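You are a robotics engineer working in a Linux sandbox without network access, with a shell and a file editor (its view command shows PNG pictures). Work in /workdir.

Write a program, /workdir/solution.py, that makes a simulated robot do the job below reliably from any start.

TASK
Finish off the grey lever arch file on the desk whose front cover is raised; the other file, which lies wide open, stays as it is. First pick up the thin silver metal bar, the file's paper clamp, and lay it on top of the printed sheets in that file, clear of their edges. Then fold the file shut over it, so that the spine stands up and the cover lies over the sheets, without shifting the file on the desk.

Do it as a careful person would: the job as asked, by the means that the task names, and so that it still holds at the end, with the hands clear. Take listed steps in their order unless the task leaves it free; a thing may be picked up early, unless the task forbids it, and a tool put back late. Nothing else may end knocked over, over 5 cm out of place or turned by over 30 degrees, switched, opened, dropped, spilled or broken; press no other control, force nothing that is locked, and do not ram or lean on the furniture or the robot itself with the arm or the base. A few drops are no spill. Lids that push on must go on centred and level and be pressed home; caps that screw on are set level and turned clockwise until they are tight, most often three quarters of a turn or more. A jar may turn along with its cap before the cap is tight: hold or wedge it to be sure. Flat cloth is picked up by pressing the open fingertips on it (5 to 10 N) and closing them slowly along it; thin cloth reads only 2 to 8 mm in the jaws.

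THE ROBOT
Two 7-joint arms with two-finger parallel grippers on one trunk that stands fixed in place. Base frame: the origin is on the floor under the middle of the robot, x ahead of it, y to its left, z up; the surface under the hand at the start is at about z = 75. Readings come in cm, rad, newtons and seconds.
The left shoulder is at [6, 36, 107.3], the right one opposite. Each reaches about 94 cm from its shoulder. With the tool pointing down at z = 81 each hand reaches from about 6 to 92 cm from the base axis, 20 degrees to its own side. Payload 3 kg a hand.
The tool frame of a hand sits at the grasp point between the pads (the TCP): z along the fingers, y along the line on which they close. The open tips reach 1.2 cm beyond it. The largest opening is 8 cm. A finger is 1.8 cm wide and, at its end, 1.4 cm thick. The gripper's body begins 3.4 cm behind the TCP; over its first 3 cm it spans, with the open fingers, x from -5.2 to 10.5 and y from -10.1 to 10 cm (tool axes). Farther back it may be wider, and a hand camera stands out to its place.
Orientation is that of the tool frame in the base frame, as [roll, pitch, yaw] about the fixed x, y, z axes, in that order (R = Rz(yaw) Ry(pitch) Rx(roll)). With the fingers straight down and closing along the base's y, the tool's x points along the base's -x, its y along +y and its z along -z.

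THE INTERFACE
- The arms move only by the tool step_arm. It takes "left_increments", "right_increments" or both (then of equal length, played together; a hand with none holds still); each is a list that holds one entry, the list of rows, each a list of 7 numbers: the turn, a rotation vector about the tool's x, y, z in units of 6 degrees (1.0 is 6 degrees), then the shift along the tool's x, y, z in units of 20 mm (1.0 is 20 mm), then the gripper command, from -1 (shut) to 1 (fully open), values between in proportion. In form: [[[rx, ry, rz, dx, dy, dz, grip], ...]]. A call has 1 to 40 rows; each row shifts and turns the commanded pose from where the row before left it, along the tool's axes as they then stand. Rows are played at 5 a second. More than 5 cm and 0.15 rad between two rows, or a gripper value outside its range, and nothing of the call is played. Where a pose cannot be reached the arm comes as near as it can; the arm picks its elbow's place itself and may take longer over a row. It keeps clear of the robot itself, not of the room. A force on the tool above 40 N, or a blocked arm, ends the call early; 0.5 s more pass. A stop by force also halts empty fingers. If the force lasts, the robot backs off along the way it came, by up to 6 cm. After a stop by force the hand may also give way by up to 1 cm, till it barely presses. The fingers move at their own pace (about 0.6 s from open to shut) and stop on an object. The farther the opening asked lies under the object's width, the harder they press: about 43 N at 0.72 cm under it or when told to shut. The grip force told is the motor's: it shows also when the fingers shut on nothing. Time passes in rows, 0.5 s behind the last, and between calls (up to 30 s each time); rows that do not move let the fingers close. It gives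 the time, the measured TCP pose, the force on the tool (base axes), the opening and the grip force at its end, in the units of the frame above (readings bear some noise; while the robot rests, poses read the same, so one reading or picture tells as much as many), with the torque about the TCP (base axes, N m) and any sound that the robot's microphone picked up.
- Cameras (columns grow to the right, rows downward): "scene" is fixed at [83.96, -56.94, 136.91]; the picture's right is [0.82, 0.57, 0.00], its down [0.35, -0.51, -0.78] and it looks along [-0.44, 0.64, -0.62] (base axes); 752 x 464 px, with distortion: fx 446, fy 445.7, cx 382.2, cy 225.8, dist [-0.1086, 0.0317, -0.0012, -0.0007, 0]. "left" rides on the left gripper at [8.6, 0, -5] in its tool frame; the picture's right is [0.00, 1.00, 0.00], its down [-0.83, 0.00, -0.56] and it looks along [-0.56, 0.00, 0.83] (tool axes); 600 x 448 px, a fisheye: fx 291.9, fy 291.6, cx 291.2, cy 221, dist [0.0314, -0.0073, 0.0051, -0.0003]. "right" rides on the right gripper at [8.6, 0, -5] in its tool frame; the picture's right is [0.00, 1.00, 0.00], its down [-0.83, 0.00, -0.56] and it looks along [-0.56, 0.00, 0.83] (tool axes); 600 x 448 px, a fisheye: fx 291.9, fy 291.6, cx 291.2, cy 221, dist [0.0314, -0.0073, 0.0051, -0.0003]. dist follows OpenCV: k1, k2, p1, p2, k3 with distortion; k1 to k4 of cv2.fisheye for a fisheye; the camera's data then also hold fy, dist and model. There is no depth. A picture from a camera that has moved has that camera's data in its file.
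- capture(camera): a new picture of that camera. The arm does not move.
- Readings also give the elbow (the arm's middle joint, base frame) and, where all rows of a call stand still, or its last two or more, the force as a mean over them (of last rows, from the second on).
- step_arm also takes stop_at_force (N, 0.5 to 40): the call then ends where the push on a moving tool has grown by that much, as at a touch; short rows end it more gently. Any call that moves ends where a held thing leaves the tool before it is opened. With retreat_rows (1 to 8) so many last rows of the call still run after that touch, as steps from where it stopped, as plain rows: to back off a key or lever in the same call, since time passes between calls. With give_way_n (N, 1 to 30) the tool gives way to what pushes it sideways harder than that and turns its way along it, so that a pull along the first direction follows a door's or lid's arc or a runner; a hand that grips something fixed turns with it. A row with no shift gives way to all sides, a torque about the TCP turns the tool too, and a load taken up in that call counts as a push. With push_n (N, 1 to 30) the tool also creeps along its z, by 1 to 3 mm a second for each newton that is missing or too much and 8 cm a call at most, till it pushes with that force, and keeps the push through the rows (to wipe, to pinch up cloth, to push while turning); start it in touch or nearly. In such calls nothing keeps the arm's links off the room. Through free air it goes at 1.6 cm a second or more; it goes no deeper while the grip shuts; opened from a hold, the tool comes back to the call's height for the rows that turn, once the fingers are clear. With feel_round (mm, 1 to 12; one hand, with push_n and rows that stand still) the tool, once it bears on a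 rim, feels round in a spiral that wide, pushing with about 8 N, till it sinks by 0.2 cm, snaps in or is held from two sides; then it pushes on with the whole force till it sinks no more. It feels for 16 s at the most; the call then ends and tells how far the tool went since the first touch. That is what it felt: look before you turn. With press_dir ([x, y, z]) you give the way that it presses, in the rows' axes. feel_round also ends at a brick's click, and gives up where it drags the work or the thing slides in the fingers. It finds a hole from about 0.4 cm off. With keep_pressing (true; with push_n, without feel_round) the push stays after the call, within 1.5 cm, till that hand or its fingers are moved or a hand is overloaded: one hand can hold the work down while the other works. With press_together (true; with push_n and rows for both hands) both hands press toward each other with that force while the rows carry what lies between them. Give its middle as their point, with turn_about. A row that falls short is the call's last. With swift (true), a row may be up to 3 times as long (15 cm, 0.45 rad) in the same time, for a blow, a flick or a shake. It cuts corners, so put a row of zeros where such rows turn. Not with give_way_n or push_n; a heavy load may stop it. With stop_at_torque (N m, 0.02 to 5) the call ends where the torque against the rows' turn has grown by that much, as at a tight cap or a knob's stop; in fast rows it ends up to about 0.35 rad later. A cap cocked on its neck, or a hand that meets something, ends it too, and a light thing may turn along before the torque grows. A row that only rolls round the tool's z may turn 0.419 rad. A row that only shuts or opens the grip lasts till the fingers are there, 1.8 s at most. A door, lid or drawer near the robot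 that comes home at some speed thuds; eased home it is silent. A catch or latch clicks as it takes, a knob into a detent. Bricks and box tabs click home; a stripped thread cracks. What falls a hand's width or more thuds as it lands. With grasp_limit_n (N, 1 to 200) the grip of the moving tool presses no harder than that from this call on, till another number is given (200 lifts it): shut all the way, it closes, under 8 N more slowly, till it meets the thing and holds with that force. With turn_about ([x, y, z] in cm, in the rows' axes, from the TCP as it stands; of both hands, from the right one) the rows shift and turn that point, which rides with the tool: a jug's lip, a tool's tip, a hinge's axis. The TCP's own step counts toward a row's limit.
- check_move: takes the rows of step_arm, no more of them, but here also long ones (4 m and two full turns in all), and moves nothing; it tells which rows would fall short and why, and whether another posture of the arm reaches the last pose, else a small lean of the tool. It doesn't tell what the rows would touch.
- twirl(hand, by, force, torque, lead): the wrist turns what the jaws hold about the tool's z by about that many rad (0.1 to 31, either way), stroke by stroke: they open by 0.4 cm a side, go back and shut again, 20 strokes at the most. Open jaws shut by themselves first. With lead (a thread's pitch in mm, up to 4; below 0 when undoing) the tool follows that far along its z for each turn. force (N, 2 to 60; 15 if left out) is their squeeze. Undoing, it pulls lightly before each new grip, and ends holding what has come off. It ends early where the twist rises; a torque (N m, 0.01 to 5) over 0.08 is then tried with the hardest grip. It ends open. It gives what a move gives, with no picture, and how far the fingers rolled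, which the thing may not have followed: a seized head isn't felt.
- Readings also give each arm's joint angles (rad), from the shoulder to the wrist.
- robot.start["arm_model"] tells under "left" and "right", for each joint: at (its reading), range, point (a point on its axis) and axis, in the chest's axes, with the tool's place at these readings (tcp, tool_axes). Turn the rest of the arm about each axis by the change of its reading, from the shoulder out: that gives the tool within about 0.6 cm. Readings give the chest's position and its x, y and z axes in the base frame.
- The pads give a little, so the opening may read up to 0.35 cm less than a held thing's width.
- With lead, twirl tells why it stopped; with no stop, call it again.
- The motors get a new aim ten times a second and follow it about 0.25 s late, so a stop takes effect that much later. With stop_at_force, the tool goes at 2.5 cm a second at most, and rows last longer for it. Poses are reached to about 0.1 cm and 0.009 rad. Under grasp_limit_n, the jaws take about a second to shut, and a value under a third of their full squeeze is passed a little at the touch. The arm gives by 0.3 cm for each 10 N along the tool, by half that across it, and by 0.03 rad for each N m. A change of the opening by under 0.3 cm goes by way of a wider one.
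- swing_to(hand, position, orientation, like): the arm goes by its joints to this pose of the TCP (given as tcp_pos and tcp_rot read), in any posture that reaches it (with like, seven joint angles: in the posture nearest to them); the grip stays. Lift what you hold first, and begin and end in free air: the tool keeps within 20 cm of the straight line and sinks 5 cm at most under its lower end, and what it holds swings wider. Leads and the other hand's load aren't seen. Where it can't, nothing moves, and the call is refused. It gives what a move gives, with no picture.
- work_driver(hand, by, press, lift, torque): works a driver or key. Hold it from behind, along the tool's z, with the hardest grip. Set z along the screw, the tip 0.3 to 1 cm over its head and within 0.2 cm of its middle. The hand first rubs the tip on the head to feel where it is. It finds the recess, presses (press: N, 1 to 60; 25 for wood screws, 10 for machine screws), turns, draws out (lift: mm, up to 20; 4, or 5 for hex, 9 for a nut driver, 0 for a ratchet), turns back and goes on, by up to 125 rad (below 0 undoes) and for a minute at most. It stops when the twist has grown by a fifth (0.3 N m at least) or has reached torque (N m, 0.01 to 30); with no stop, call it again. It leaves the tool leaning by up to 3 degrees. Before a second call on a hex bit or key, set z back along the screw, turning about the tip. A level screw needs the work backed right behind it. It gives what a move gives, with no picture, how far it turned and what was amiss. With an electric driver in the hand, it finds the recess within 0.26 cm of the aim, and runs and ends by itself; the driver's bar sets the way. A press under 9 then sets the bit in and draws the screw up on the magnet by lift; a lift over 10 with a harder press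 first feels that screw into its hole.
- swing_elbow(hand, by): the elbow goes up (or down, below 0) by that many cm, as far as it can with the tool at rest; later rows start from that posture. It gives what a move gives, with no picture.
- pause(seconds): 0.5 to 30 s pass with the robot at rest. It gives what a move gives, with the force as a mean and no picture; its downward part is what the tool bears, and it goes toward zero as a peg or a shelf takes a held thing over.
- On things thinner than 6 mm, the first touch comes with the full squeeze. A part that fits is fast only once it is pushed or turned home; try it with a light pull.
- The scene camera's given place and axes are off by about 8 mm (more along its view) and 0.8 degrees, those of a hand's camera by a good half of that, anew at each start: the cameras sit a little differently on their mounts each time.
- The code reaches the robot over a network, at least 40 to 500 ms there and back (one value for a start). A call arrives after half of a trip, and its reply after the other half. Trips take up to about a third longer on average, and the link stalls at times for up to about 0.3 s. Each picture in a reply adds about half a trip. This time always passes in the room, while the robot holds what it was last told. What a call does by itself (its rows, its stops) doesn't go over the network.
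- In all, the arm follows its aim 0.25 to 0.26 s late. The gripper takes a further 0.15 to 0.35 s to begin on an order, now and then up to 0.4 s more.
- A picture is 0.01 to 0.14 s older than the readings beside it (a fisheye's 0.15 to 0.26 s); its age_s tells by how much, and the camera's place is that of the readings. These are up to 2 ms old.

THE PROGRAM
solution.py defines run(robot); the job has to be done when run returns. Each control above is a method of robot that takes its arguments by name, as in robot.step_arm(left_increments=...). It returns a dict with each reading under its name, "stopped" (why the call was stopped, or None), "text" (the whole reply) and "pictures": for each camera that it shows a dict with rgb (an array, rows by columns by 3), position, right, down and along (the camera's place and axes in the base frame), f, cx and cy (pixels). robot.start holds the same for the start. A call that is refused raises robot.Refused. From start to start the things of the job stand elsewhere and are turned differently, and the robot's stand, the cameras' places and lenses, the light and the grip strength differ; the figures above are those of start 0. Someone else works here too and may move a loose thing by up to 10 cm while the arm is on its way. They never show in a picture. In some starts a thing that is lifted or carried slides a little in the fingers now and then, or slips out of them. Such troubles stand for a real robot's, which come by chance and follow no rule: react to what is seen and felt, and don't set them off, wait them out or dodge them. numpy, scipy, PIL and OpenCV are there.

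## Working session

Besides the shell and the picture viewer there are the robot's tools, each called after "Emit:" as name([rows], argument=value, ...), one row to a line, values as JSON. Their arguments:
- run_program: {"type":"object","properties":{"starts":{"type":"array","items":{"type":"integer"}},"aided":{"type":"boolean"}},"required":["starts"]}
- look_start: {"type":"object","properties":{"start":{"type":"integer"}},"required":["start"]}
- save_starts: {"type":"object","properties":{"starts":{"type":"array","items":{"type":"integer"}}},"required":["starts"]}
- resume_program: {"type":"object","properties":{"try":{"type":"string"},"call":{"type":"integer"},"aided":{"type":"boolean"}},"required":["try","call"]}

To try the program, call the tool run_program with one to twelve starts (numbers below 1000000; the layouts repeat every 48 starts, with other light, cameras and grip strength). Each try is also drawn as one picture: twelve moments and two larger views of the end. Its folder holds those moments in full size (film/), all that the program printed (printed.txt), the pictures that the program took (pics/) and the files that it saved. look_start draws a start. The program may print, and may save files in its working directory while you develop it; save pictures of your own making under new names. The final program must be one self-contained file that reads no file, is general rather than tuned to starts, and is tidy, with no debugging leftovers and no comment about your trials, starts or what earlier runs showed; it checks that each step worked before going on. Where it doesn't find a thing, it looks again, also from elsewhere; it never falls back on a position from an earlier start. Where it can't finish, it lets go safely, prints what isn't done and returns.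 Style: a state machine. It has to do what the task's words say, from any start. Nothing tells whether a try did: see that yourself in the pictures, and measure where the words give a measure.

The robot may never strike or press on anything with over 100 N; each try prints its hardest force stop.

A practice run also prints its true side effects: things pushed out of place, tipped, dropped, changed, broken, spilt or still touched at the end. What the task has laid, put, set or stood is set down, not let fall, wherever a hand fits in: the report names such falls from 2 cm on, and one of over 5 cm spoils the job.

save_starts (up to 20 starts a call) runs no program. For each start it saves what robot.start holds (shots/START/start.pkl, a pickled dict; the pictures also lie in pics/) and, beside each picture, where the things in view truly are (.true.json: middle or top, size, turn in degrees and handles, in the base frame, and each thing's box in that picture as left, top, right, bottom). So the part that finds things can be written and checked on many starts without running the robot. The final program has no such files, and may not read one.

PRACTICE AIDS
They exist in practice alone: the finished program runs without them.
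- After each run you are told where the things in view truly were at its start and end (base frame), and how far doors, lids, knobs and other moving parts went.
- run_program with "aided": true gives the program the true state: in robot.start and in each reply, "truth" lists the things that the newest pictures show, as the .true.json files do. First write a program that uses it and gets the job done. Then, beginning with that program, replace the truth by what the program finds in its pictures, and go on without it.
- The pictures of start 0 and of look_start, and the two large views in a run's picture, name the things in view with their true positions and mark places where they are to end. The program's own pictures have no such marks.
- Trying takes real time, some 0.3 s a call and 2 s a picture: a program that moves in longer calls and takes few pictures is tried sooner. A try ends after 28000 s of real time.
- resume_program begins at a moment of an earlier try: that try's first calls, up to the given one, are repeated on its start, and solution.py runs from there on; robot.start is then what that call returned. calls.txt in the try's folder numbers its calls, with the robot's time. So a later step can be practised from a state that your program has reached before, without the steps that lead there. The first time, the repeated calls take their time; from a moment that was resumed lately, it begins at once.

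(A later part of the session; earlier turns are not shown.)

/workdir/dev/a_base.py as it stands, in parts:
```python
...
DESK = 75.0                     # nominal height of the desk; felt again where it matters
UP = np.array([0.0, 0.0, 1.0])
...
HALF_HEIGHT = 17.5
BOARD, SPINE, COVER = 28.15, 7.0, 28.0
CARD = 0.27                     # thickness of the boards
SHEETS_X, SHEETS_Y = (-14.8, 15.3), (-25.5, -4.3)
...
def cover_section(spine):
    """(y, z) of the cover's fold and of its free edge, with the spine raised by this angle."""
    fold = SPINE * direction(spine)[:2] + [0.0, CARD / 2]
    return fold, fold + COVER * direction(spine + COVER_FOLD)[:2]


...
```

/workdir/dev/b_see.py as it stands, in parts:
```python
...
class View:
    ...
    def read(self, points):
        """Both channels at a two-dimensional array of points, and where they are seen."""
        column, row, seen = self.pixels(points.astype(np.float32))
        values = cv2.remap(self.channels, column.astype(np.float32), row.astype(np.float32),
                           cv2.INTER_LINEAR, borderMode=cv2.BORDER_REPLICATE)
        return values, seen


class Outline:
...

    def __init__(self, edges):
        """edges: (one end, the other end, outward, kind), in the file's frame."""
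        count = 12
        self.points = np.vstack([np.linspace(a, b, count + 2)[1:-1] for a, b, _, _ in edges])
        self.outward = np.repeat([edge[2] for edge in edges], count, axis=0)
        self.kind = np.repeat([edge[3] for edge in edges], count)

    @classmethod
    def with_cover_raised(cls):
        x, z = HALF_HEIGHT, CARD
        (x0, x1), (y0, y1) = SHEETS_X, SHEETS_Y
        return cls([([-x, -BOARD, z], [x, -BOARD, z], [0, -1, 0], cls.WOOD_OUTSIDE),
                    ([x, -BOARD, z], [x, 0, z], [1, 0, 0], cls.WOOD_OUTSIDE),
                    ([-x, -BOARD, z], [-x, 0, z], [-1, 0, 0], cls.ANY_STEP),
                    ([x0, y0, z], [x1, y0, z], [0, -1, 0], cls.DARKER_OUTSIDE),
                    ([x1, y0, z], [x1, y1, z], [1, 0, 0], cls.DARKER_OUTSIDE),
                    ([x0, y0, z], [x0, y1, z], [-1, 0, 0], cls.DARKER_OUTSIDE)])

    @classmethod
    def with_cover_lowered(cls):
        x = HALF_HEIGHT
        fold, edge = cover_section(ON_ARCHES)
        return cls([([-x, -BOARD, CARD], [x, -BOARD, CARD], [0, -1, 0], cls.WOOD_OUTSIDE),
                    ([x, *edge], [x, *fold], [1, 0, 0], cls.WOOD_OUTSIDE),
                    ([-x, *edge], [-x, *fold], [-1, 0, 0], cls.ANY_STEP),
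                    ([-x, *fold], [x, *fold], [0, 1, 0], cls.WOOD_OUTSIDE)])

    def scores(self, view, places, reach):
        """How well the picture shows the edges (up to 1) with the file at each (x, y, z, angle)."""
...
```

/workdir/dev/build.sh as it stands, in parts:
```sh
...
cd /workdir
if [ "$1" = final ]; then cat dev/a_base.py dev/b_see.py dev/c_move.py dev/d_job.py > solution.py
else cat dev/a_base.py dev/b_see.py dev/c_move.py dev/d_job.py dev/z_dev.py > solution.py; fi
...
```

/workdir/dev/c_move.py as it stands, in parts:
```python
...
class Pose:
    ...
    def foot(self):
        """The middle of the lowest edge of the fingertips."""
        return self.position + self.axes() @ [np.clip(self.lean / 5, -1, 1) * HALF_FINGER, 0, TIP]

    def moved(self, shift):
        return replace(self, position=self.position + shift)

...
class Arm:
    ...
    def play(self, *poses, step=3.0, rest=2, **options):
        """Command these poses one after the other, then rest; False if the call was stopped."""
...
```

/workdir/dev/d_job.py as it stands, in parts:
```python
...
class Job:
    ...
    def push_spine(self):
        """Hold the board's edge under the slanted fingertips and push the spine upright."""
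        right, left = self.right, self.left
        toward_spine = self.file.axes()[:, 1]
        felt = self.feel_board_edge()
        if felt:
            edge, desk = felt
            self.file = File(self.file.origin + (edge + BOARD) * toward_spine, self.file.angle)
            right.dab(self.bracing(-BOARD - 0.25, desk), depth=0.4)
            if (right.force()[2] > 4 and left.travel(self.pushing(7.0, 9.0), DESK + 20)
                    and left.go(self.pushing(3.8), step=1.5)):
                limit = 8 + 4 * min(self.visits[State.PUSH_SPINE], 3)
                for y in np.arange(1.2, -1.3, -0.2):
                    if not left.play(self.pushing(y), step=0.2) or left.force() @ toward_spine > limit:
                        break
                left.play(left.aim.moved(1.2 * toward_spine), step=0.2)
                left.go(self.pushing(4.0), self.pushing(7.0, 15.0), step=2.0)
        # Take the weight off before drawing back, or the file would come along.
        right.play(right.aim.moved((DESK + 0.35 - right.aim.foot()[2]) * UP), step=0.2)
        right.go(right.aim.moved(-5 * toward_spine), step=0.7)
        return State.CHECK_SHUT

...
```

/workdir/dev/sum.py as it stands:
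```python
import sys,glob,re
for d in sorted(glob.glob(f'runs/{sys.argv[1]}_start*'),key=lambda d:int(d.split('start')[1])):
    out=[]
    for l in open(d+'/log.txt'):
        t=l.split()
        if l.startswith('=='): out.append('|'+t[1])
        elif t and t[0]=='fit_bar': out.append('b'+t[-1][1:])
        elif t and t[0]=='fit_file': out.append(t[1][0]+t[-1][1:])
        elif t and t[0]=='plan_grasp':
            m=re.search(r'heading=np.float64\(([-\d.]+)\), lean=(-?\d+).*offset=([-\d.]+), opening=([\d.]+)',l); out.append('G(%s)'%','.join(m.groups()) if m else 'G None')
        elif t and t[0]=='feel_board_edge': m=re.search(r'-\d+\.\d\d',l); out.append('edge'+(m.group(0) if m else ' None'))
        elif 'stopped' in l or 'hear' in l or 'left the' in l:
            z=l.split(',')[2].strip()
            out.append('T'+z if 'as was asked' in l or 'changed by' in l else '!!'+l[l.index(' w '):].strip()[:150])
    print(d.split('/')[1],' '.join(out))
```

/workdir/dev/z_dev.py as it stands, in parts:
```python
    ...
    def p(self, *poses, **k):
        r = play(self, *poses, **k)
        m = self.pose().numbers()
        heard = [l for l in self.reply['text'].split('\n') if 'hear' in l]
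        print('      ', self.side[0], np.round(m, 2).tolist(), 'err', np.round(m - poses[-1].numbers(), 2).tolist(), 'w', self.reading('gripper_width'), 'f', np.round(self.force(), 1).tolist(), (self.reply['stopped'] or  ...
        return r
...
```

Emit:
run_program(starts=[21,22,24,26,27,28,29,30,31,33])

```text
start 21: the program ran to its end; ended at 177 s after 61 calls; force stops 0; side effects: none; picture: runs/017_start21/film.png
truly, at the start (base frame, cm): paper compressor bar middle [64.2, -27.5, 75.2], turned 2.0 degrees; voucher file posts top [52.0, 1.2, 75.3], turned -90.0 degrees; voucher file spine middle [52.4, 19.6, 75.1], turned to 0.0 degrees (shut 90.0, open 0.0); voucher file cover middle [52.0, 18.7, 88.7], turned to 108.0 degrees (shut 101.0, open 0.0); voucher file arches middle [52.0, 13.6, 78.7], turned to -0.0 degrees (shut 0.0, open 25.0); compressor bar far jaw middle [64.2, -26.5, 75.6], slid to 0.06 (shut 0.0, open -0.2); voucher file lever middle [48.9, 12.1, 76.8], turned to -0.0 degrees (shut 0.0, open 68.0); compressor bar near jaw middle [64.2, -28.6, 75.6], slid to 0.06 (shut 0.0, open -0.2); cash voucher middle [52.5, 2.0, 75.4], its own corners [[37.9, 11.7, 75.3], [37.6, -9.2, 75.3], [67.3, -9.7, 75.3], [67.6, 11.3, 75.3]], 100% lying open; cash voucher middle [52.2, 2.3, 75.3], its own corners [[37.5, 12.0, 75.3], [37.2, -9.0, 75.3], [66.9, -9.4, 75.3], [67.2, 11.6, 75.3]], 100% lying open; cash voucher middle [51.9, 2.2, 75.3], its own corners [[37.0, 11.7, 75.3], [37.1, -9.3, 75.3], [66.8, -9.2, 75.3], [66.7, 11.8, 75.3]], 100% lying open; voucher file middle [52.0, 1.9, 77.6], turned -90.0 degrees
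truly, at the end (base frame, cm): voucher file posts top [52.1, 1.2, 75.3], turned -90.0 degrees; voucher file spine middle [52.6, 16.0, 78.7], turned to 91.0 degrees (shut 90.0, open 0.0); voucher file cover middle [52.1, 2.1, 78.8], turned to 102.5 degrees (shut 101.0, open 0.0); voucher file arches middle [52.2, 13.6, 78.7], turned to -0.0 degrees (shut 0.0, open 25.0); cash voucher middle [52.6, 2.1, 75.4], its own corners [[38.0, 12.0, 75.3], [37.5, -9.0, 75.3], [67.2, -9.7, 75.3], [67.7, 11.3, 75.3]], 100% lying open; voucher file middle [52.1, 2.0, 77.6], turned -90.0 degrees
truly, parts that move: voucher file spine turns from 90 (shut) to 0 (open) degrees: 0 at the start, 0 to 91 on the way, 91 at the end; voucher file cover turns from 101 (shut) to 0 (open) degrees: 108 at the start, 101.6 to 108 on the way, 102.5 at the end; voucher file arches turns from 0 (shut) to 25 (open) degrees: -0 at the start, -0 to -0 on the way, -0 at the end; compressor bar far jaw slides from 0 (shut) to -2 (open) mm: 0.6 at the start, 0.6 to 0.6 on the way, 0.6 at the end; voucher file lever turns from 0 (shut) to 68 (open) degrees: -0 at the start, -0 to -0 on the way, -0 at the end; compressor bar near jaw slides from 0 (shut) to -2 (open) mm: 0.6 at the start, 0.6 to 0.6 on the way, 0.6 at the end
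find_file find_bar pick_bar lay_bar check_bar lower_cover check_cover push_spine check_shut | Done.

start 22: the program ran to its end; ended at 211 s after 71 calls; force stops 0; side effects: none; picture: runs/017_start22/film.png
truly, at the start (base frame, cm): paper compressor bar middle [67.4, -26.4, 75.2], turned -4.0 degrees; voucher file posts top [72.0, 6.2, 75.3], turned -90.0 degrees; voucher file spine middle [72.4, 24.6, 75.1], turned to 0.0 degrees (shut 90.0, open 0.0); voucher file cover middle [72.0, 23.7, 88.7], turned to 108.0 degrees (shut 101.0, open 0.0); voucher file lever middle [68.9, 17.1, 76.8], turned to -0.0 degrees (shut 0.0, open 68.0); voucher file arches middle [72.0, 18.6, 78.7], turned to -0.0 degrees (shut 0.0, open 25.0); compressor bar far jaw middle [67.5, -25.4, 75.6], slid to 0.06 (shut 0.0, open -0.2); compressor bar near jaw middle [67.3, -27.5, 75.6], slid to 0.06 (shut 0.0, open -0.2); voucher file middle [72.0, 6.9, 77.6], turned -90.0 degrees; cash voucher middle [71.9, 7.2, 75.3], its own corners [[57.0, 16.7, 75.3], [57.1, -4.3, 75.3], [86.8, -4.2, 75.3], [86.7, 16.8, 75.3]], 100% lying open; cash voucher middle [72.2, 7.3, 75.3], its own corners [[57.5, 17.0, 75.3], [57.2, -4.0, 75.3], [86.9, -4.4, 75.3], [87.2, 16.6, 75.3]], 100% lying open; cash voucher middle [72.5, 7.0, 75.4], its own corners [[57.9, 16.7, 75.3], [57.6, -4.3, 75.3], [87.3, -4.7, 75.3], [87.6, 16.3, 75.3]], 100% lying open
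truly, at the end (base frame, cm): paper compressor bar middle [71.1, 3.4, 75.6], turned -91.0 degrees; voucher file posts top [72.1, 6.3, 75.3], turned -91.0 degrees; voucher file spine middle [72.6, 21.0, 78.7], turned to 91.9 degrees (shut 90.0, open 0.0); voucher file cover middle [72.1, 7.0, 78.8], turned to 101.6 degrees (shut 101.0, open 0.0); voucher file arches middle [72.2, 18.7, 78.7], turned to -0.0 degrees (shut 0.0, open 25.0); compressor bar far jaw middle [72.2, 3.3, 75.9], slid to 0.06 (shut 0.0, open -0.2); compressor bar near jaw middle [70.0, 3.4, 75.9], slid to 0.06 (shut 0.0, open -0.2); cash voucher middle [72.5, 7.1, 75.4], its own corners [[58.0, 17.0, 75.3], [57.5, -4.0, 75.3], [87.2, -4.8, 75.3], [87.7, 16.2, 75.3]], 100% lying open; cash voucher middle [72.2, 7.4, 75.3], its own corners [[57.6, 17.3, 75.3], [57.1, -3.7, 75.3], [86.7, -4.5, 75.3], [87.3, 16.5, 75.3]], 100% lying open; cash voucher middle [72.0, 7.3, 75.3], its own corners [[57.2, 16.9, 75.3], [57.0, -4.1, 75.3], [86.7, -4.3, 75.3], [86.9, 16.7, 75.3]], 100% lying open; voucher file middle [72.1, 7.0, 77.6], turned -91.0 degrees; voucher file lever middle [69.1, 17.2, 76.8], turned to -0.0 degrees (shut 0.0, open 68.0)
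truly, parts that move: voucher file spine turns from 90 (shut) to 0 (open) degrees: 0 at the start, 0 to 92 on the way, 91.9 at the end; voucher file cover turns from 101 (shut) to 0 (open) degrees: 108 at the start, 101.5 to 108 on the way, 101.6 at the end; voucher file lever turns from 0 (shut) to 68 (open) degrees: -0 at the start, -0 to -0 on the way, -0 at the end; voucher file arches turns from 0 (shut) to 25 (open) degrees: -0 at the start, -0 to -0 on the way, -0 at the end; compressor bar far jaw slides from 0 (shut) to -2 (open) mm: 0.6 at the start, 0.6 to 0.6 on the way, 0.6 at the end; compressor bar near jaw slides from 0 (shut) to -2 (open) mm: 0.6 at the start, 0.6 to 0.6 on the way, 0.6 at the end; top desk pedestal drawer slides from 0 (shut) to 455 (open) mm: 0 at the start, 0 to 0 on the way, 0 at the end
find_file find_bar pick_bar lay_bar check_bar lower_cover check_cover push_spine check_shut | Done.

start 24: the program ran to its end; ended at 165 s after 60 calls; force stops 0; side effects: none; picture: runs/017_start24/film.png
truly, at the start (base frame, cm): paper compressor bar middle [63.8, -20.2, 75.2], turned -114.0 degrees; voucher file posts top [72.0, 6.2, 75.3], turned -90.0 degrees; voucher file spine middle [72.4, 24.6, 75.1], turned to 0.0 degrees (shut 90.0, open 0.0); compressor bar near jaw middle [62.8, -19.8, 75.6], slid to 0.06 (shut 0.0, open -0.2); compressor bar far jaw middle [64.8, -20.6, 75.6], slid to 0.06 (shut 0.0, open -0.2); voucher file cover middle [72.0, 23.7, 88.7], turned to 108.0 degrees (shut 101.0, open 0.0); cash voucher middle [72.5, 7.0, 75.4], its own corners [[57.9, 16.7, 75.3], [57.6, -4.3, 75.3], [87.3, -4.7, 75.3], [87.6, 16.3, 75.3]], 100% lying open; cash voucher middle [71.9, 7.2, 75.3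], its own corners [[57.0, 16.7, 75.3], [57.1, -4.3, 75.3], [86.8, -4.2, 75.3], [86.7, 16.8, 75.3]], 100% lying open; cash voucher middle [72.2, 7.3, 75.3], its own corners [[57.5, 17.0, 75.3], [57.2, -4.0, 75.3], [86.9, -4.4, 75.3], [87.2, 16.6, 75.3]], 100% lying open; voucher file middle [72.0, 6.9, 77.6], turned -90.0 degrees; voucher file lever middle [68.9, 17.1, 76.8], turned to -0.0 degrees (shut 0.0, open 68.0); voucher file arches middle [72.0, 18.6, 78.7], turned to -0.0 degrees (shut 0.0, open 25.0)
truly, at the end (base frame, cm): paper compressor bar middle [71.6, 4.4, 75.6], turned -91.0 degrees; voucher file posts top [72.1, 6.5, 75.3], turned -90.0 degrees; voucher file spine middle [72.6, 21.3, 78.7], turned to 92.0 degrees (shut 90.0, open 0.0); voucher file cover middle [72.1, 7.3, 78.8], turned to 101.5 degrees (shut 101.0, open 0.0); voucher file arches middle [72.2, 19.0, 78.7], turned to -0.0 degrees (shut 0.0, open 25.0); compressor bar near jaw middle [70.5, 4.4, 75.9], slid to 0.06 (shut 0.0, open -0.2); compressor bar far jaw middle [72.6, 4.4, 75.9], slid to 0.06 (shut 0.0, open -0.2); cash voucher middle [72.6, 7.3, 75.4], its own corners [[58.0, 17.1, 75.3], [57.6, -3.9, 75.3], [87.3, -4.5, 75.3], [87.7, 16.5, 75.3]], 100% lying open; cash voucher middle [72.2, 7.6, 75.3], its own corners [[57.6, 17.4, 75.3], [57.2, -3.6, 75.3], [86.8, -4.2, 75.3], [87.3, 16.8, 75.3]], 100% lying open; cash voucher middle [72.0, 7.6, 75.3], its own corners [[57.2, 17.1, 75.3], [57.2, -3.9, 75.3], [86.9, -3.9, 75.3], [86.9, 17.1, 75.3]], 100% lying open; voucher file middle [72.1, 7.3, 77.6], turned -90.0 degrees; voucher file lever middle [69.1, 17.4, 76.8], turned to -0.0 degrees (shut 0.0, open 68.0)
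truly, parts that move: voucher file spine turns from 90 (shut) to 0 (open) degrees: 0 at the start, 0 to 92 on the way, 92 at the end; compressor bar near jaw slides from 0 (shut) to -2 (open) mm: 0.6 at the start, 0.6 to 0.6 on the way, 0.6 at the end; compressor bar far jaw slides from 0 (shut) to -2 (open) mm: 0.6 at the start, 0.6 to 0.6 on the way, 0.6 at the end; voucher file cover turns from 101 (shut) to 0 (open) degrees: 108 at the start, 101.1 to 108 on the way, 101.5 at the end; voucher file lever turns from 0 (shut) to 68 (open) degrees: -0 at the start, -0 to -0 on the way, -0 at the end; voucher file arches turns from 0 (shut) to 25 (open) degrees: -0 at the start, -0 to -0 on the way, -0 at the end; top desk pedestal drawer slides from 0 (shut) to 455 (open) mm: 0 at the start, 0 to 0 on the way, 0 at the end
find_file find_bar pick_bar lay_bar check_bar lower_cover check_cover push_spine check_shut | Done.

start 26: the program ran to its end; ended at 175 s after 61 calls; force stops 0; side effects: none; picture: runs/017_start26/film.png
truly, at the start (base frame, cm): paper compressor bar middle [58.2, -45.2, 75.2], turned -130.0 degrees; voucher file posts top [57.0, -3.8, 75.3], turned -90.0 degrees; voucher file spine middle [57.4, 14.6, 75.1], turned to 0.0 degrees (shut 90.0, open 0.0); voucher file cover middle [57.0, 13.7, 88.7], turned to 108.0 degrees (shut 101.0, open 0.0); voucher file arches middle [57.0, 8.6, 78.7], turned to -0.0 degrees (shut 0.0, open 25.0); voucher file lever middle [53.9, 7.1, 76.8], turned to -0.0 degrees (shut 0.0, open 68.0); voucher file middle [57.0, -3.0, 77.6], turned -90.0 degrees; compressor bar near jaw middle [57.4, -44.5, 75.6], slid to 0.06 (shut 0.0, open -0.2); cash voucher middle [57.2, -2.7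, 75.3], its own corners [[42.5, 7.1, 75.3], [42.2, -13.9, 75.3], [71.9, -14.4, 75.3], [72.2, 6.6, 75.3]], 100% lying open; cash voucher middle [56.9, -2.8, 75.3], its own corners [[42.0, 6.7, 75.3], [42.1, -14.3, 75.3], [71.8, -14.2, 75.3], [71.7, 6.8, 75.3]], 100% lying open; cash voucher middle [57.5, -2.9, 75.4], its own corners [[42.9, 6.8, 75.3], [42.6, -14.2, 75.3], [72.3, -14.7, 75.3], [72.6, 6.3, 75.3]], 100% lying open; compressor bar far jaw middle [59.0, -45.9, 75.6], slid to 0.06 (shut 0.0, open -0.2)
truly, at the end (base frame, cm): paper compressor bar middle [56.8, -5.6, 75.6], turned -91.0 degrees; voucher file posts top [57.0, -3.5, 75.3], turned -90.0 degrees; voucher file spine middle [57.5, 11.3, 78.7], turned to 91.2 degrees (shut 90.0, open 0.0); voucher file cover middle [57.0, -2.6, 78.8], turned to 102.3 degrees (shut 101.0, open 0.0); voucher file arches middle [57.1, 8.9, 78.7], turned to -0.0 degrees (shut 0.0, open 25.0); compressor bar far jaw middle [57.8, -5.6, 75.9], slid to 0.06 (shut 0.0, open -0.2); cash voucher middle [57.6, -2.7, 75.4], its own corners [[43.0, 7.1, 75.3], [42.6, -13.9, 75.3], [72.3, -14.4, 75.3], [72.7, 6.6, 75.3]], 100% lying open; voucher file middle [57.0, -2.7, 77.6], turned -90.0 degrees
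truly, parts that move: voucher file spine turns from 90 (shut) to 0 (open) degrees: 0 at the start, 0 to 91.2 on the way, 91.2 at the end; voucher file cover turns from 101 (shut) to 0 (open) degrees: 108 at the start, 101.3 to 108 on the way, 102.3 at the end; voucher file arches turns from 0 (shut) to 25 (open) degrees: -0 at the start, -0 to -0 on the way, -0 at the end; voucher file lever turns from 0 (shut) to 68 (open) degrees: -0 at the start, -0 to -0 on the way, -0 at the end; compressor bar near jaw slides from 0 (shut) to -2 (open) mm: 0.6 at the start, 0.6 to 0.6 on the way, 0.6 at the end; compressor bar far jaw slides from 0 (shut) to -2 (open) mm: 0.6 at the start, 0.6 to 0.6 on the way, 0.6 at the end
find_file find_bar pick_bar lay_bar check_bar lower_cover check_cover push_spine check_shut | Done.

start 27: the program ran to its end; ended at 182 s after 64 calls; force stops 0; side effects: none; picture: runs/017_start27/film.png
truly, at the start (base frame, cm): paper compressor bar middle [77.9, -32.6, 75.2], turned -60.0 degrees; voucher file posts top [72.0, 6.2, 75.3], turned -90.0 degrees; voucher file spine middle [72.4, 24.6, 75.1], turned to 0.0 degrees (shut 90.0, open 0.0); voucher file cover middle [72.0, 23.7, 88.7], turned to 108.0 degrees (shut 101.0, open 0.0); cash voucher middle [71.9, 7.2, 75.3], its own corners [[57.0, 16.7, 75.3], [57.1, -4.3, 75.3], [86.8, -4.2, 75.3], [86.7, 16.8, 75.3]], 100% lying open; cash voucher middle [72.5, 7.0, 75.4], its own corners [[57.9, 16.7, 75.3], [57.6, -4.3, 75.3], [87.3, -4.7, 75.3], [87.6, 16.3, 75.3]], 100% lying open; cash voucher middle [72.2, 7.3, 75.3], its own corners [[57.5, 17.0, 75.3], [57.2, -4.0, 75.3], [86.9, -4.4, 75.3], [87.2, 16.6, 75.3]], 100% lying open; voucher file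 middle [72.0, 6.9, 77.6], turned -90.0 degrees; compressor bar near jaw middle [77.0, -33.1, 75.6], slid to 0.06 (shut 0.0, open -0.2); voucher file lever middle [68.9, 17.1, 76.8], turned to -0.0 degrees (shut 0.0, open 68.0); voucher file arches middle [72.0, 18.6, 78.7], turned to -0.0 degrees (shut 0.0, open 25.0); compressor bar far jaw middle [78.8, -32.1, 75.6], slid to 0.06 (shut 0.0, open -0.2)
truly, at the end (base frame, cm): paper compressor bar middle [71.6, 3.8, 75.6], turned -91.0 degrees; voucher file posts top [72.0, 6.4, 75.3], turned -90.0 degrees; voucher file spine middle [72.5, 21.1, 78.7], turned to 92.7 degrees (shut 90.0, open 0.0); voucher file cover middle [72.0, 7.0, 78.8], turned to 100.8 degrees (shut 101.0, open 0.0); voucher file arches middle [72.1, 18.8, 78.7], turned to -0.0 degrees (shut 0.0, open 25.0); compressor bar far jaw middle [72.6, 3.8, 75.9], slid to 0.06 (shut 0.0, open -0.2); compressor bar near jaw middle [70.5, 3.8, 75.9], slid to 0.06 (shut 0.0, open -0.2); cash voucher middle [72.4, 7.3, 75.4], its own corners [[57.9, 17.1, 75.3], [57.4, -3.9, 75.3], [87.1, -4.6, 75.3], [87.6, 16.4, 75.3]], 100% lying open; cash voucher middle [71.9, 7.4, 75.3], its own corners [[57.1, 16.9, 75.3], [57.1, -4.1, 75.3], [86.8, -4.1, 75.3], [86.8, 16.9, 75.3]], 100% lying open; cash voucher middle [72.1, 7.5, 75.3], its own corners [[57.5, 17.4, 75.3], [57.0, -3.6, 75.3], [86.7, -4.3, 75.3], [87.2, 16.7, 75.3]], 100% lying open; voucher file middle [72.0, 7.1, 77.6], turned -90.0 degrees; voucher file lever middle [69.0, 17.2, 76.8], turned to -0.0 degrees (shut 0.0, open 68.0)
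truly, parts that move: voucher file spine turns from 90 (shut) to 0 (open) degrees: 0 at the start, 0 to 92.7 on the way, 92.7 at the end; voucher file cover turns from 101 (shut) to 0 (open) degrees: 108 at the start, 100.8 to 108 on the way, 100.8 at the end; compressor bar near jaw slides from 0 (shut) to -2 (open) mm: 0.6 at the start, 0.6 to 0.6 on the way, 0.6 at the end; voucher file lever turns from 0 (shut) to 68 (open) degrees: -0 at the start, -0 to -0 on the way, -0 at the end; voucher file arches turns from 0 (shut) to 25 (open) degrees: -0 at the start, -0 to -0 on the way, -0 at the end; compressor bar far jaw slides from 0 (shut) to -2 (open) mm: 0.6 at the start, 0.6 to 0.6 on the way, 0.6 at the end; top desk pedestal drawer slides from 0 (shut) to 455 (open) mm: 0 at the start, 0 to 0 on the way, 0 at the end; middle desk pedestal drawer slides from 0 (shut) to 455 (open) mm: 0 at the start, 0 to 0 on the way, 0 at the end
find_file find_bar pick_bar lay_bar check_bar lower_cover check_cover push_spine check_shut | Done.

start 28: the program ran to its end; ended at 182 s after 64 calls; force stops 0; side effects: none; picture: runs/017_start28/film.png
truly, at the start (base frame, cm): paper compressor bar middle [82.2, -15.7, 75.2], turned 70.0 degrees; voucher file posts top [52.0, 6.2, 75.3], turned -90.0 degrees; voucher file spine middle [52.4, 24.6, 75.1], turned to 0.0 degrees (shut 90.0, open 0.0); voucher file cover middle [52.0, 23.7, 88.7], turned to 108.0 degrees (shut 101.0, open 0.0); voucher file arches middle [52.0, 18.6, 78.7], turned to -0.0 degrees (shut 0.0, open 25.0); voucher file lever middle [48.9, 17.1, 76.8], turned to -0.0 degrees (shut 0.0, open 68.0); voucher file middle [52.0, 6.9, 77.6], turned -90.0 degrees; cash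 voucher middle [52.2, 7.3, 75.3], its own corners [[37.5, 17.0, 75.3], [37.2, -4.0, 75.3], [66.9, -4.4, 75.3], [67.2, 16.6, 75.3]], 100% lying open; cash voucher middle [51.9, 7.2, 75.3], its own corners [[37.0, 16.7, 75.3], [37.1, -4.3, 75.3], [66.8, -4.2, 75.3], [66.7, 16.8, 75.3]], 100% lying open; cash voucher middle [52.5, 7.0, 75.4], its own corners [[37.9, 16.7, 75.3], [37.6, -4.2, 75.3], [67.3, -4.7, 75.3], [67.6, 16.3, 75.3]], 100% lying open
truly, at the end (base frame, cm): voucher file posts top [52.1, 6.3, 75.3], turned -90.0 degrees; voucher file spine middle [52.6, 21.1, 78.7], turned to 91.0 degrees (shut 90.0, open 0.0); voucher file cover middle [52.1, 7.1, 78.8], turned to 102.5 degrees (shut 101.0, open 0.0); voucher file arches middle [52.2, 18.7, 78.7], turned to -0.0 degrees (shut 0.0, open 25.0); voucher file middle [52.1, 7.0, 77.6], turned -90.0 degrees
truly, parts that move: voucher file spine turns from 90 (shut) to 0 (open) degrees: 0 at the start, 0 to 91 on the way, 91 at the end; voucher file cover turns from 101 (shut) to 0 (open) degrees: 108 at the start, 101.6 to 108 on the way, 102.5 at the end; voucher file arches turns from 0 (shut) to 25 (open) degrees: -0 at the start, -0 to -0 on the way, -0 at the end; voucher file lever turns from 0 (shut) to 68 (open) degrees: -0 at the start, -0 to -0 on the way, -0 at the end; compressor bar far jaw slides from 0 (shut) to -2 (open) mm: 0.6 at the start, 0.6 to 0.6 on the way, 0.6 at the end; compressor bar near jaw slides from 0 (shut) to -2 (open) mm: 0.6 at the start, 0.6 to 0.6 on the way, 0.6 at the end; bill file lever turns from 0 (shut) to 68 (open) degrees: -0 at the start, -0 to -0 on the way, -0 at the end; bill file arches turns from 0 (shut) to 25 (open) degrees: -0 at the start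, -0 to -0 on the way, -0 at the end
find_file find_bar pick_bar lay_bar check_bar lower_cover check_cover push_spine check_shut | Done.

start 29: the program ran to its end; ended at 185 s after 67 calls; force stops 0; side effects: none; picture: runs/017_start29/film.png
truly, at the start (base frame, cm): paper compressor bar middle [61.0, -45.4, 75.2], turned -38.0 degrees; voucher file posts top [57.0, -3.8, 75.3], turned -90.0 degrees; voucher file spine middle [57.4, 14.6, 75.1], turned to 0.0 degrees (shut 90.0, open 0.0); voucher file cover middle [57.0, 13.7, 88.7], turned to 108.0 degrees (shut 101.0, open 0.0); compressor bar far jaw middle [61.6, -44.6, 75.6], slid to 0.06 (shut 0.0, open -0.2); compressor bar near jaw middle [60.3, -46.2, 75.6], slid to 0.06 (shut 0.0, open -0.2); cash voucher middle [57.5, -3.0, 75.4], its own corners [[42.9, 6.7, 75.3], [42.6, -14.3, 75.3], [72.3, -14.7, 75.3], [72.6, 6.3, 75.3]], 100% lying open; cash voucher middle [56.9, -2.8, 75.3], its own corners [[42.0, 6.7, 75.3], [42.1, -14.3, 75.3], [71.8, -14.2, 75.3], [71.7, 6.8, 75.3]], 100% lying open; cash voucher middle [57.2, -2.7, 75.3], its own corners [[42.5, 7.0, 75.3], [42.2, -14.0, 75.3], [71.9, -14.4, 75.3], [72.2, 6.6, 75.3]], 100% lying open; voucher file middle [57.0, -3.1, 77.6], turned -90.0 degrees; voucher file arches middle [57.0, 8.6, 78.7], turned to -0.0 degrees (shut 0.0, open 25.0); voucher file lever middle [53.9, 7.1, 76.8], turned to -0.0 degrees (shut 0.0, open 68.0)
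truly, at the end (base frame, cm): paper compressor bar middle [56.2, -5.5, 75.6], turned -90.0 degrees; voucher file posts top [57.0, -3.5, 75.3], turned -90.0 degrees; voucher file spine middle [57.4, 11.3, 78.7], turned to 91.0 degrees (shut 90.0, open 0.0); voucher file cover middle [57.0, -2.6, 78.8], turned to 102.5 degrees (shut 101.0, open 0.0); voucher file arches middle [57.0, 8.9, 78.7], turned to -0.0 degrees (shut 0.0, open 25.0); compressor bar far jaw middle [57.2, -5.5, 75.9], slid to 0.06 (shut 0.0, open -0.2); cash voucher middle [57.5, -2.7, 75.4], its own corners [[42.9, 7.0, 75.3], [42.6, -14.0, 75.3], [72.2, -14.5, 75.3], [72.6, 6.5, 75.3]], 100% lying open; voucher file middle [57.0, -2.7, 77.6], turned -90.0 degrees
truly, parts that move: voucher file spine turns from 90 (shut) to 0 (open) degrees: 0 at the start, 0 to 91 on the way, 91 at the end; voucher file cover turns from 101 (shut) to 0 (open) degrees: 108 at the start, 101.3 to 108 on the way, 102.5 at the end; compressor bar far jaw slides from 0 (shut) to -2 (open) mm: 0.6 at the start, 0.6 to 0.6 on the way, 0.6 at the end; compressor bar near jaw slides from 0 (shut) to -2 (open) mm: 0.6 at the start, 0.6 to 0.6 on the way, 0.6 at the end; voucher file arches turns from 0 (shut) to 25 (open) degrees: -0 at the start, -0 to -0 on the way, -0 at the end; voucher file lever turns from 0 (shut) to 68 (open) degrees: -0 at the start, -0 to -0 on the way, -0 at the end
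find_file find_bar pick_bar find_bar pick_bar lay_bar check_bar lower_cover check_cover push_spine check_shut | Done.

start 30: the program ran to its end; ended at 184 s after 62 calls; force stops 0; side effects: none; picture: runs/017_start30/film.png
truly, at the start (base frame, cm): paper compressor bar middle [63.6, -18.2, 75.2], turned -118.0 degrees; voucher file posts top [57.0, 1.2, 75.3], turned -90.0 degrees; voucher file spine middle [57.4, 19.6, 75.1], turned to 0.0 degrees (shut 90.0, open 0.0); voucher file cover middle [57.0, 18.7, 88.7], turned to 108.0 degrees (shut 101.0, open 0.0); compressor bar far jaw middle [64.5, -18.7, 75.6], slid to 0.06 (shut 0.0, open -0.2); compressor bar near jaw middle [62.7, -17.7, 75.6], slid to 0.06 (shut 0.0, open -0.2); voucher file upper eyelet spring middle [57.2, 21.9, 78.9], slid to -0.0 (shut 0.0, open 0.2); voucher file lower eyelet spring middle [56.8, 21.9, 78.9], slid to 0.0 (shut 0.0, open 0.2); cash voucher middle [57.5, 2.1, 75.4], its own corners [[42.9, 11.8, 75.3], [42.6, -9.2, 75.3], [72.3, -9.7, 75.3], [72.6, 11.3, 75.3]], 100% lying open; cash voucher middle [57.2, 2.3, 75.3], its own corners [[42.5, 12.1, 75.3], [42.2, -8.9, 75.3], [71.9, -9.4, 75.3], [72.2, 11.6, 75.3]], 100% lying open; cash voucher middle [56.9, 2.2, 75.3], its own corners [[42.0, 11.7, 75.3], [42.1, -9.3, 75.3], [71.8, -9.2, 75.3], [71.7, 11.8, 75.3]], 100% lying open; voucher file middle [57.0, 2.0, 77.6], turned -90.0 degrees; voucher file arches middle [57.0, 13.6, 78.7], turned to -0.0 degrees (shut 0.0, open 25.0); voucher file lever middle [53.9, 12.1, 76.8], turned to -0.0 degrees (shut 0.0, open 68.0)
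truly, at the end (base frame, cm): voucher file posts top [57.1, 1.3, 75.3], turned -91.0 degrees; voucher file spine middle [57.7, 16.0, 78.7], turned to 92.6 degrees (shut 90.0, open 0.0); voucher file cover middle [57.1, 2.0, 78.8], turned to 100.9 degrees (shut 101.0, open 0.0); voucher file arches middle [57.3, 13.7, 78.7], turned to -0.0 degrees (shut 0.0, open 25.0); voucher file middle [57.1, 2.0, 77.6], turned -91.0 degrees
truly, parts that move: voucher file spine turns from 90 (shut) to 0 (open) degrees: 0 at the start, 0 to 92.7 on the way, 92.6 at the end; voucher file cover turns from 101 (shut) to 0 (open) degrees: 108 at the start, 100.8 to 108 on the way, 100.9 at the end; compressor bar far jaw slides from 0 (shut) to -2 (open) mm: 0.6 at the start, 0.6 to 0.6 on the way, 0.6 at the end; compressor bar near jaw slides from 0 (shut) to -2 (open) mm: 0.6 at the start, 0.6 to 0.6 on the way, 0.6 at the end; voucher file upper eyelet spring slides from 0 (shut) to 2 (open) mm: -0 at the start, -0 to -0 on the way, -0 at the end; voucher file lower eyelet spring slides from 0 (shut) to 2 (open) mm: 0 at the start, 0 to 0 on the way, 0 at the end; voucher file arches turns from 0 (shut) to 25 (open) degrees: -0 at the start, -0 to -0 on the way, -0 at the end; voucher file lever turns from 0 (shut) to 68 (open) degrees: -0 at the start, -0 to -0 on the way, -0 at the end
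find_file find_bar pick_bar lay_bar check_bar lower_cover check_cover push_spine check_shut | Done.

start 31: the program ran to its end; ended at 171 s after 61 calls; force stops 0; side effects: none; picture: runs/017_start31/film.png
truly, at the start (base frame, cm): paper compressor bar middle [60.7, -37.1, 75.2], turned -69.0 degrees; voucher file posts top [62.0, 1.2, 75.3], turned -90.0 degrees; voucher file spine middle [62.4, 19.6, 75.1], turned to 0.0 degrees (shut 90.0, open 0.0); voucher file cover middle [62.0, 18.7, 88.7], turned to 108.0 degrees (shut 101.0, open 0.0); voucher file arches middle [62.0, 13.6, 78.7], turned to -0.0 degrees (shut 0.0, open 25.0); voucher file lever middle [58.9, 12.1, 76.8], turned to -0.0 degrees (shut 0.0, open 68.0); cash voucher middle [62.5, 2.0, 75.4], its own corners [[47.9, 11.7, 75.3], [47.6, -9.3, 75.3], [77.3, -9.7, 75.3], [77.6, 11.3, 75.3]], 100% lying open; cash voucher middle [61.9, 2.2, 75.3], its own corners [[47.0, 11.7, 75.3], [47.1, -9.3, 75.3], [76.8, -9.2, 75.3], [76.7, 11.8, 75.3]], 100% lying open; cash voucher middle [62.2, 2.3, 75.3], its own corners [[47.5, 12.0, 75.3], [47.2, -9.0, 75.3], [76.9, -9.4, 75.3], [77.2, 11.6, 75.3]], 100% lying open; compressor bar far jaw middle [61.7, -36.7, 75.6], slid to 0.06 (shut 0.0, open -0.2); voucher file middle [62.0, 1.9, 77.6], turned -90.0 degrees; compressor bar near jaw middle [59.7, -37.5, 75.6], slid to 0.06 (shut 0.0, open -0.2)
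truly, at the end (base frame, cm): paper compressor bar middle [62.0, -0.7, 75.6], turned -91.0 degrees; voucher file posts top [62.0, 1.6, 75.3], turned -91.0 degrees; voucher file spine middle [62.6, 16.4, 78.7], turned to 91.1 degrees (shut 90.0, open 0.0); voucher file cover middle [62.0, 2.5, 78.8], turned to 102.4 degrees (shut 101.0, open 0.0); voucher file arches middle [62.1, 14.0, 78.7], turned to -0.0 degrees (shut 0.0, open 25.0); compressor bar near jaw middle [60.9, -0.7, 75.9], slid to 0.06 (shut 0.0, open -0.2); compressor bar far jaw middle [63.0, -0.7, 75.9], slid to 0.06 (shut 0.0, open -0.2); cash voucher middle [62.5, 2.4, 75.4], its own corners [[47.9, 12.2, 75.3], [47.4, -8.8, 75.3], [77.1, -9.5, 75.3], [77.6, 11.5, 75.3]], 100% lying open; voucher file middle [62.0, 2.3, 77.6], turned -91.0 degrees
truly, parts that move: voucher file spine turns from 90 (shut) to 0 (open) degrees: 0 at the start, 0 to 91.1 on the way, 91.1 at the end; voucher file cover turns from 101 (shut) to 0 (open) degrees: 108 at the start, 100.9 to 108 on the way, 102.4 at the end; voucher file arches turns from 0 (shut) to 25 (open) degrees: -0 at the start, -0 to -0 on the way, -0 at the end; voucher file lever turns from 0 (shut) to 68 (open) degrees: -0 at the start, -0 to -0 on the way, -0 at the end; compressor bar far jaw slides from 0 (shut) to -2 (open) mm: 0.6 at the start, 0.6 to 0.6 on the way, 0.6 at the end; compressor bar near jaw slides from 0 (shut) to -2 (open) mm: 0.6 at the start, 0.6 to 0.6 on the way, 0.6 at the end; top desk pedestal drawer slides from 0 (shut) to 455 (open) mm: 0 at the start, 0 to 0 on the way, 0 at the end
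find_file find_bar pick_bar lay_bar check_bar lower_cover check_cover push_spine check_shut | Done.

start 33: the program ran to its end; ended at 170 s after 63 calls; force stops 0; side effects: none; picture: runs/017_start33/film.png
truly, at the start (base frame, cm): paper compressor bar middle [80.3, -25.9, 75.2], turned 106.0 degrees; voucher file posts top [52.0, -3.8, 75.3], turned -90.0 degrees; voucher file spine middle [52.4, 14.6, 75.1], turned to 0.0 degrees (shut 90.0, open 0.0); voucher file cover middle [52.0, 13.7, 88.7], turned to 108.0 degrees (shut 101.0, open 0.0); cash voucher middle [52.5, -3.0, 75.4], its own corners [[37.9, 6.7, 75.3], [37.6, -14.2, 75.3], [67.3, -14.7, 75.3], [67.6, 6.3, 75.3]], 100% lying open; cash voucher middle [51.9, -2.8, 75.3], its own corners [[37.0, 6.7, 75.3], [37.1, -14.3, 75.3], [66.8, -14.2, 75.3], [66.7, 6.8, 75.3]], 100% lying open; cash voucher middle [52.2, -2.7, 75.3], its own corners [[37.5, 7.0, 75.3], [37.2, -14.0, 75.3], [66.9, -14.4, 75.3], [67.2, 6.6, 75.3]], 100% lying open; voucher file middle [52.0, -3.1, 77.6], turned -90.0 degrees; voucher file arches middle [52.0, 8.6, 78.7], turned to -0.0 degrees (shut 0.0, open 25.0); compressor bar far jaw middle [79.3, -26.2, 75.6], slid to 0.06 (shut 0.0, open -0.2); compressor bar near jaw middle [81.3, -25.6, 75.6], slid to 0.06 (shut 0.0, open -0.2); voucher file lever middle [48.9, 7.1, 76.8], turned to -0.0 degrees (shut 0.0, open 68.0)
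truly, at the end (base frame, cm): voucher file posts top [52.2, -3.8, 75.3], turned -90.0 degrees; voucher file spine middle [52.6, 11.1, 78.7], turned to 91.0 degrees (shut 90.0, open 0.0); voucher file cover middle [52.2, -2.9, 78.8], turned to 102.5 degrees (shut 101.0, open 0.0); voucher file arches middle [52.2, 8.6, 78.7], turned to -0.0 degrees (shut 0.0, open 25.0); cash voucher middle [52.6, -2.9, 75.4], its own corners [[38.0, 6.9, 75.3], [37.6, -14.1, 75.3], [67.3, -14.7, 75.3], [67.7, 6.3, 75.3]], 100% lying open; voucher file middle [52.2, -3.0, 77.6], turned -90.0 degrees
truly, parts that move: voucher file spine turns from 90 (shut) to 0 (open) degrees: 0 at the start, 0 to 91 on the way, 91 at the end; voucher file cover turns from 101 (shut) to 0 (open) degrees: 108 at the start, 101.7 to 108 on the way, 102.5 at the end; voucher file arches turns from 0 (shut) to 25 (open) degrees: -0 at the start, -0 to -0 on the way, -0 at the end; compressor bar far jaw slides from 0 (shut) to -2 (open) mm: 0.6 at the start, 0.6 to 0.6 on the way, 0.6 at the end; compressor bar near jaw slides from 0 (shut) to -2 (open) mm: 0.6 at the start, 0.6 to 0.6 on the way, 0.6 at the end; voucher file lever turns from 0 (shut) to 68 (open) degrees: -0 at the start, -0 to -0 on the way, -0 at the end; bill file lever turns from 0 (shut) to 68 (open) degrees: -0 at the start, -0 to -0 on the way, -0 at the end; bill file arches turns from 0 (shut) to 25 (open) degrees: -0 at the start, -0 to -0 on the way, -0 at the end
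find_file find_bar pick_bar lay_bar check_bar lower_cover check_cover push_spine check_shut | Done.
```

```bash
cd /workdir && python dev/sum.py 017 | cut -c1-330 | sed 's/|lower_cover.*edge/ edge/' && cat > dev/t_raised.py <<'EOF'
import pickle,sys,glob
N={}; exec(open('dev/a_base.py').read()+open('dev/b_see.py').read(),N)
import numpy as np, cv2
from multiprocessing import Pool
O=N['Outline']
x,z=17.5,0.27; (x0,x1),(y0,y1)=N['SHEETS_X'],N['SHEETS_Y']; B=N['BOARD']
base=[([-x,-B,z],[x,-B,z],[0,-1,0],0),([x,-B,z],[x,0,z],[1,0,0],0),([-x,-B,z],[-x,0,z],[-1,0,0],2),([x0,y0,z],[x1,y0,z],[0,-1,0],1),([x1,y0,z],[x1,y1,z],[1,0,0],1),([x0,y0,z],[x0,y1,z],[-1,0,0],1)]
fold,edge=N['cover_section'](0); mid=(fold+edge)/2
variants=[O(base),O(base+[([x,*fold],[x,*mid],[1,0,0],0)])]
def work(d):
    V=pickle.load(open(d+'/views.pkl','rb')); out=[]
    for o in variants:
        r=[]
        for i in (0,1,-1):
            f,s=N['fit_file'](N['View'](*V[i]),o)
            r+=[(f.origin[0]-2+2.5)%5-2.5,(f.origin[1]-1.15+2.5)%5-2.5,f.angle,s]
        out.append(r)
    return out
ds=[d for a in sys.argv[1:] for d in sorted(glob.glob(f'runs/{a}*'))]
cv2.setNumThreads(1)
R=np.array(Pool(4).map(work,ds)); np.set_printoptions(precision=2,suppress=True,linewidth=160)
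for k in range(len(variants)):
    print(k); print(R[:,k].mean(0)); print(R[:,k].std(0)); print(R[:,k].min(0)); print(R[:,k].max(0))
EOF
python dev/t_raised.py 011 012 013 017
```

```text
017_start21 |find_file r.62 r.66 |find_bar b.77 |pick_bar G(92.0,0,0.0,4.4) b.47 T76.26 |lay_bar T76.65 |check_bar r.66 b.52  edge-28.02 |check_shut T78.86
017_start22 |find_file r.36 r.62 |find_bar b.71 |pick_bar G(85.0,0,0.0,4.4) b.52 G(84.0,0,0.0,4.4) b.72 G(85.0,0,0.0,4.4) b.70 T76.23 |lay_bar T76.65 |check_bar r.61 b.48  edge-27.51 |check_shut T78.83
017_start24 |find_file r.42 r.67 |find_bar b.72 |pick_bar G(-24.0,0,0.0,4.4) b.74 T76.24 |lay_bar T76.63 |check_bar r.67 b.46  edge-28.32 |check_shut T78.74
017_start26 |find_file r.65 r.66 |find_bar b.74 |pick_bar G(-39.0,0,0.0,4.4) b.74 T76.23 |lay_bar T76.64 |check_bar r.65 b.50  edge-28.43 |check_shut T78.72
017_start27 |find_file r.44 r.66 |find_bar b.63 |pick_bar G(30.0,0,0.0,4.4) b.78 T76.21 |lay_bar T76.62 |check_bar r.65 b.53  edge-27.64 |check_shut T78.89
017_start28 |find_file r.63 r.64 |find_bar b.65 |pick_bar G(-19.0,0,0.0,4.4) b.52 G(-22.0,20,0.0,4.4) b.63 T76.47 |lay_bar T76.89 |check_bar r.64 b.47  edge-27.74 |check_shut T78.86
017_start29 |find_file r.65 r.62 |find_bar b.28 b.74 |pick_bar G(52.0,0,0.0,4.4) b.18 |find_bar b.73 |pick_bar G(39.0,0,0.0,4.4) b.69 T76.26 |lay_bar T76.65 |check_bar r.60 b.49  edge-28.43 |check_shut T78.74
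017_start30 |find_file r.66 r.65 |find_bar b.75 |pick_bar G(-28.0,0,0.0,4.4) b.75 T76.22 |lay_bar T76.65 |check_bar r.65 b.52  edge-27.75 |check_shut T78.87
017_start31 |find_file r.68 r.65 |find_bar b.74 |pick_bar G(21.0,0,0.0,4.4) b.76 T76.23 |lay_bar T76.63 |check_bar r.65 b.50  edge-28.08 |check_shut T78.73
017_start33 |find_file r.63 r.66 |find_bar b.69 |pick_bar G(16.0,0,0.0,4.4) b.68 G(18.0,0,0.0,4.4) b.73 T76.24 |lay_bar T76.65 |check_bar r.66 b.51  edge-28.30 |check_shut T78.81
0
[-0.1  -0.21 -0.93  0.61 -0.05 -0.09 -0.47  0.65  0.69 -1.53  0.18  0.2 ]
[0.47 0.28 2.94 0.07 0.4  0.3  0.31 0.01 1.13 0.72 0.3  0.03]
[ -0.95  -0.8  -17.75   0.36  -0.7   -0.8   -1.     0.62  -2.3   -2.1   -0.5    0.1 ]
[0.85 0.35 0.25 0.68 0.8  0.5  0.   0.68 2.35 2.4  0.75 0.25]
1
[-0.2  -0.19 -0.6   0.6  -0.11 -0.07 -0.26  0.58  0.68 -1.52  0.21  0.17]
[0.47 0.28 2.92 0.08 0.4  0.32 0.31 0.01 1.12 0.73 0.35 0.03]
[ -1.    -0.8  -17.25   0.32  -0.85  -0.8   -1.     0.53  -2.3   -2.1   -0.5    0.08]
[0.7  0.35 0.5  0.67 0.65 0.5  0.25 0.6  2.2  2.4  1.5  0.21]
```

```bash
cd /workdir && python - <<'EOF'
s=open('dev/b_see.py').read()
old=s[s.index("    @classmethod\n    def with_cover_raised"):s.index("    @classmethod\n    def with_cover_lowered")]
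new='''    @classmethod
    def with_cover_raised(cls):
        x, z = HALF_HEIGHT, CARD
        (x0, x1), (y0, y1) = SHEETS_X, SHEETS_Y
        fold, edge = cover_section(0.0)
        return cls([([-x, -BOARD, z], [x, -BOARD, z], [0, -1, 0], cls.WOOD_OUTSIDE),
                    ([x, -BOARD, z], [x, 0, z], [1, 0, 0], cls.WOOD_OUTSIDE),
                    ([x, *fold], [x, *(fold + edge) / 2], [1, 0, 0], cls.WOOD_OUTSIDE),
                    ([-x, -BOARD, z], [-x, 0, z], [-1, 0, 0], cls.ANY_STEP),
                    ([x0, y0, z], [x1, y0, z], [0, -1, 0], cls.DARKER_OUTSIDE),
                    ([x1, y0, z], [x1, y1, z], [1, 0, 0], cls.DARKER_OUTSIDE),
                    ([x0, y0, z], [x0, y1, z], [-1, 0, 0], cls.DARKER_OUTSIDE)])

'''
if "cover_section(0.0)" not in s:
    open('dev/b_see.py','w').write(s.replace(old,new))
s=open('dev/d_job.py').read()
old="        right.play(right.aim.moved((DESK + 0.35 - right.aim.foot()[2]) * UP), step=0.2)\n"
new="        right.play(right.aim.moved(max(DESK + 0.35 - right.aim.foot()[2], 0) * UP), step=0.2)\n"
print(old in s, new in s)
open('dev/d_job.py','w').write(s.replace(old,new))
EOF
ls shots | head -50 | tr '\n' ' '; cat > dev/t_scene.py <<'EOF'
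import pickle,glob,json
N={}; exec(open('dev/a_base.py').read()+open('dev/b_see.py').read(),N)
import numpy as np, cv2
from multiprocessing import Pool
def work(p):
    st=pickle.load(open(p,'rb'))
    f,s=N['fit_file'](N['View'](st['pictures']['scene']),N['RAISED'])
    return f"{p.split('/')[1]}:{f.origin[0]:.0f},{f.origin[1]:.0f},{f.angle:.0f},{s:.2f}"
cv2.setNumThreads(1)
print(' '.join(Pool(4).map(work,sorted(glob.glob('shots/*/start.pkl')))))
EOF
python dev/t_scene.py
```

```text
True False
0 1 10 11 12 13 14 15 16 17 18 19 2 20 21 22 23 24 25 26 27 28 29 3 30 31 32 33 34 35 4 5 6 7 8 9 0:63,17,-0,0.67 1:62,17,-1,0.63 10:51,20,0,0.62 11:52,10,-0,0.65 12:57,16,-0,0.63 13:50,12,-0,0.60 14:56,11,0,0.60 15:56,16,-0,0.60 16:63,21,-1,0.63 17:58,11,-1,0.55 18:57,12,-1,0.66 19:54,15,-1,0.59 2:61,22,-0,0.58 20:53,11,-1,0.65 21:53,15,-0,0.63 22:72,20,0,0.65 23:56,10,0,0.65 24:72,22,-1,0.59 25:52,11,-0,0.61 26:58,12,-1,0.60 27:73,21,-1,0.62 28:54,23,-1,0.60 29:58,10,-0,0.57 3:56,12,-0,0.56 30:58,16,-0,0.45 31:60,17,0,0.60 32:61,10,-0,0.59 33:51,12,-0,0.65 34:63,16,-0,0.63 35:58,6,-0,0.64 4:62,18,0,0.64 5:64,10,-0,0.61 6:62,20,-1,0.60 7:62,15,0,0.58 8:47,6,-1,0.58 9:64,21,-0,0.66
```

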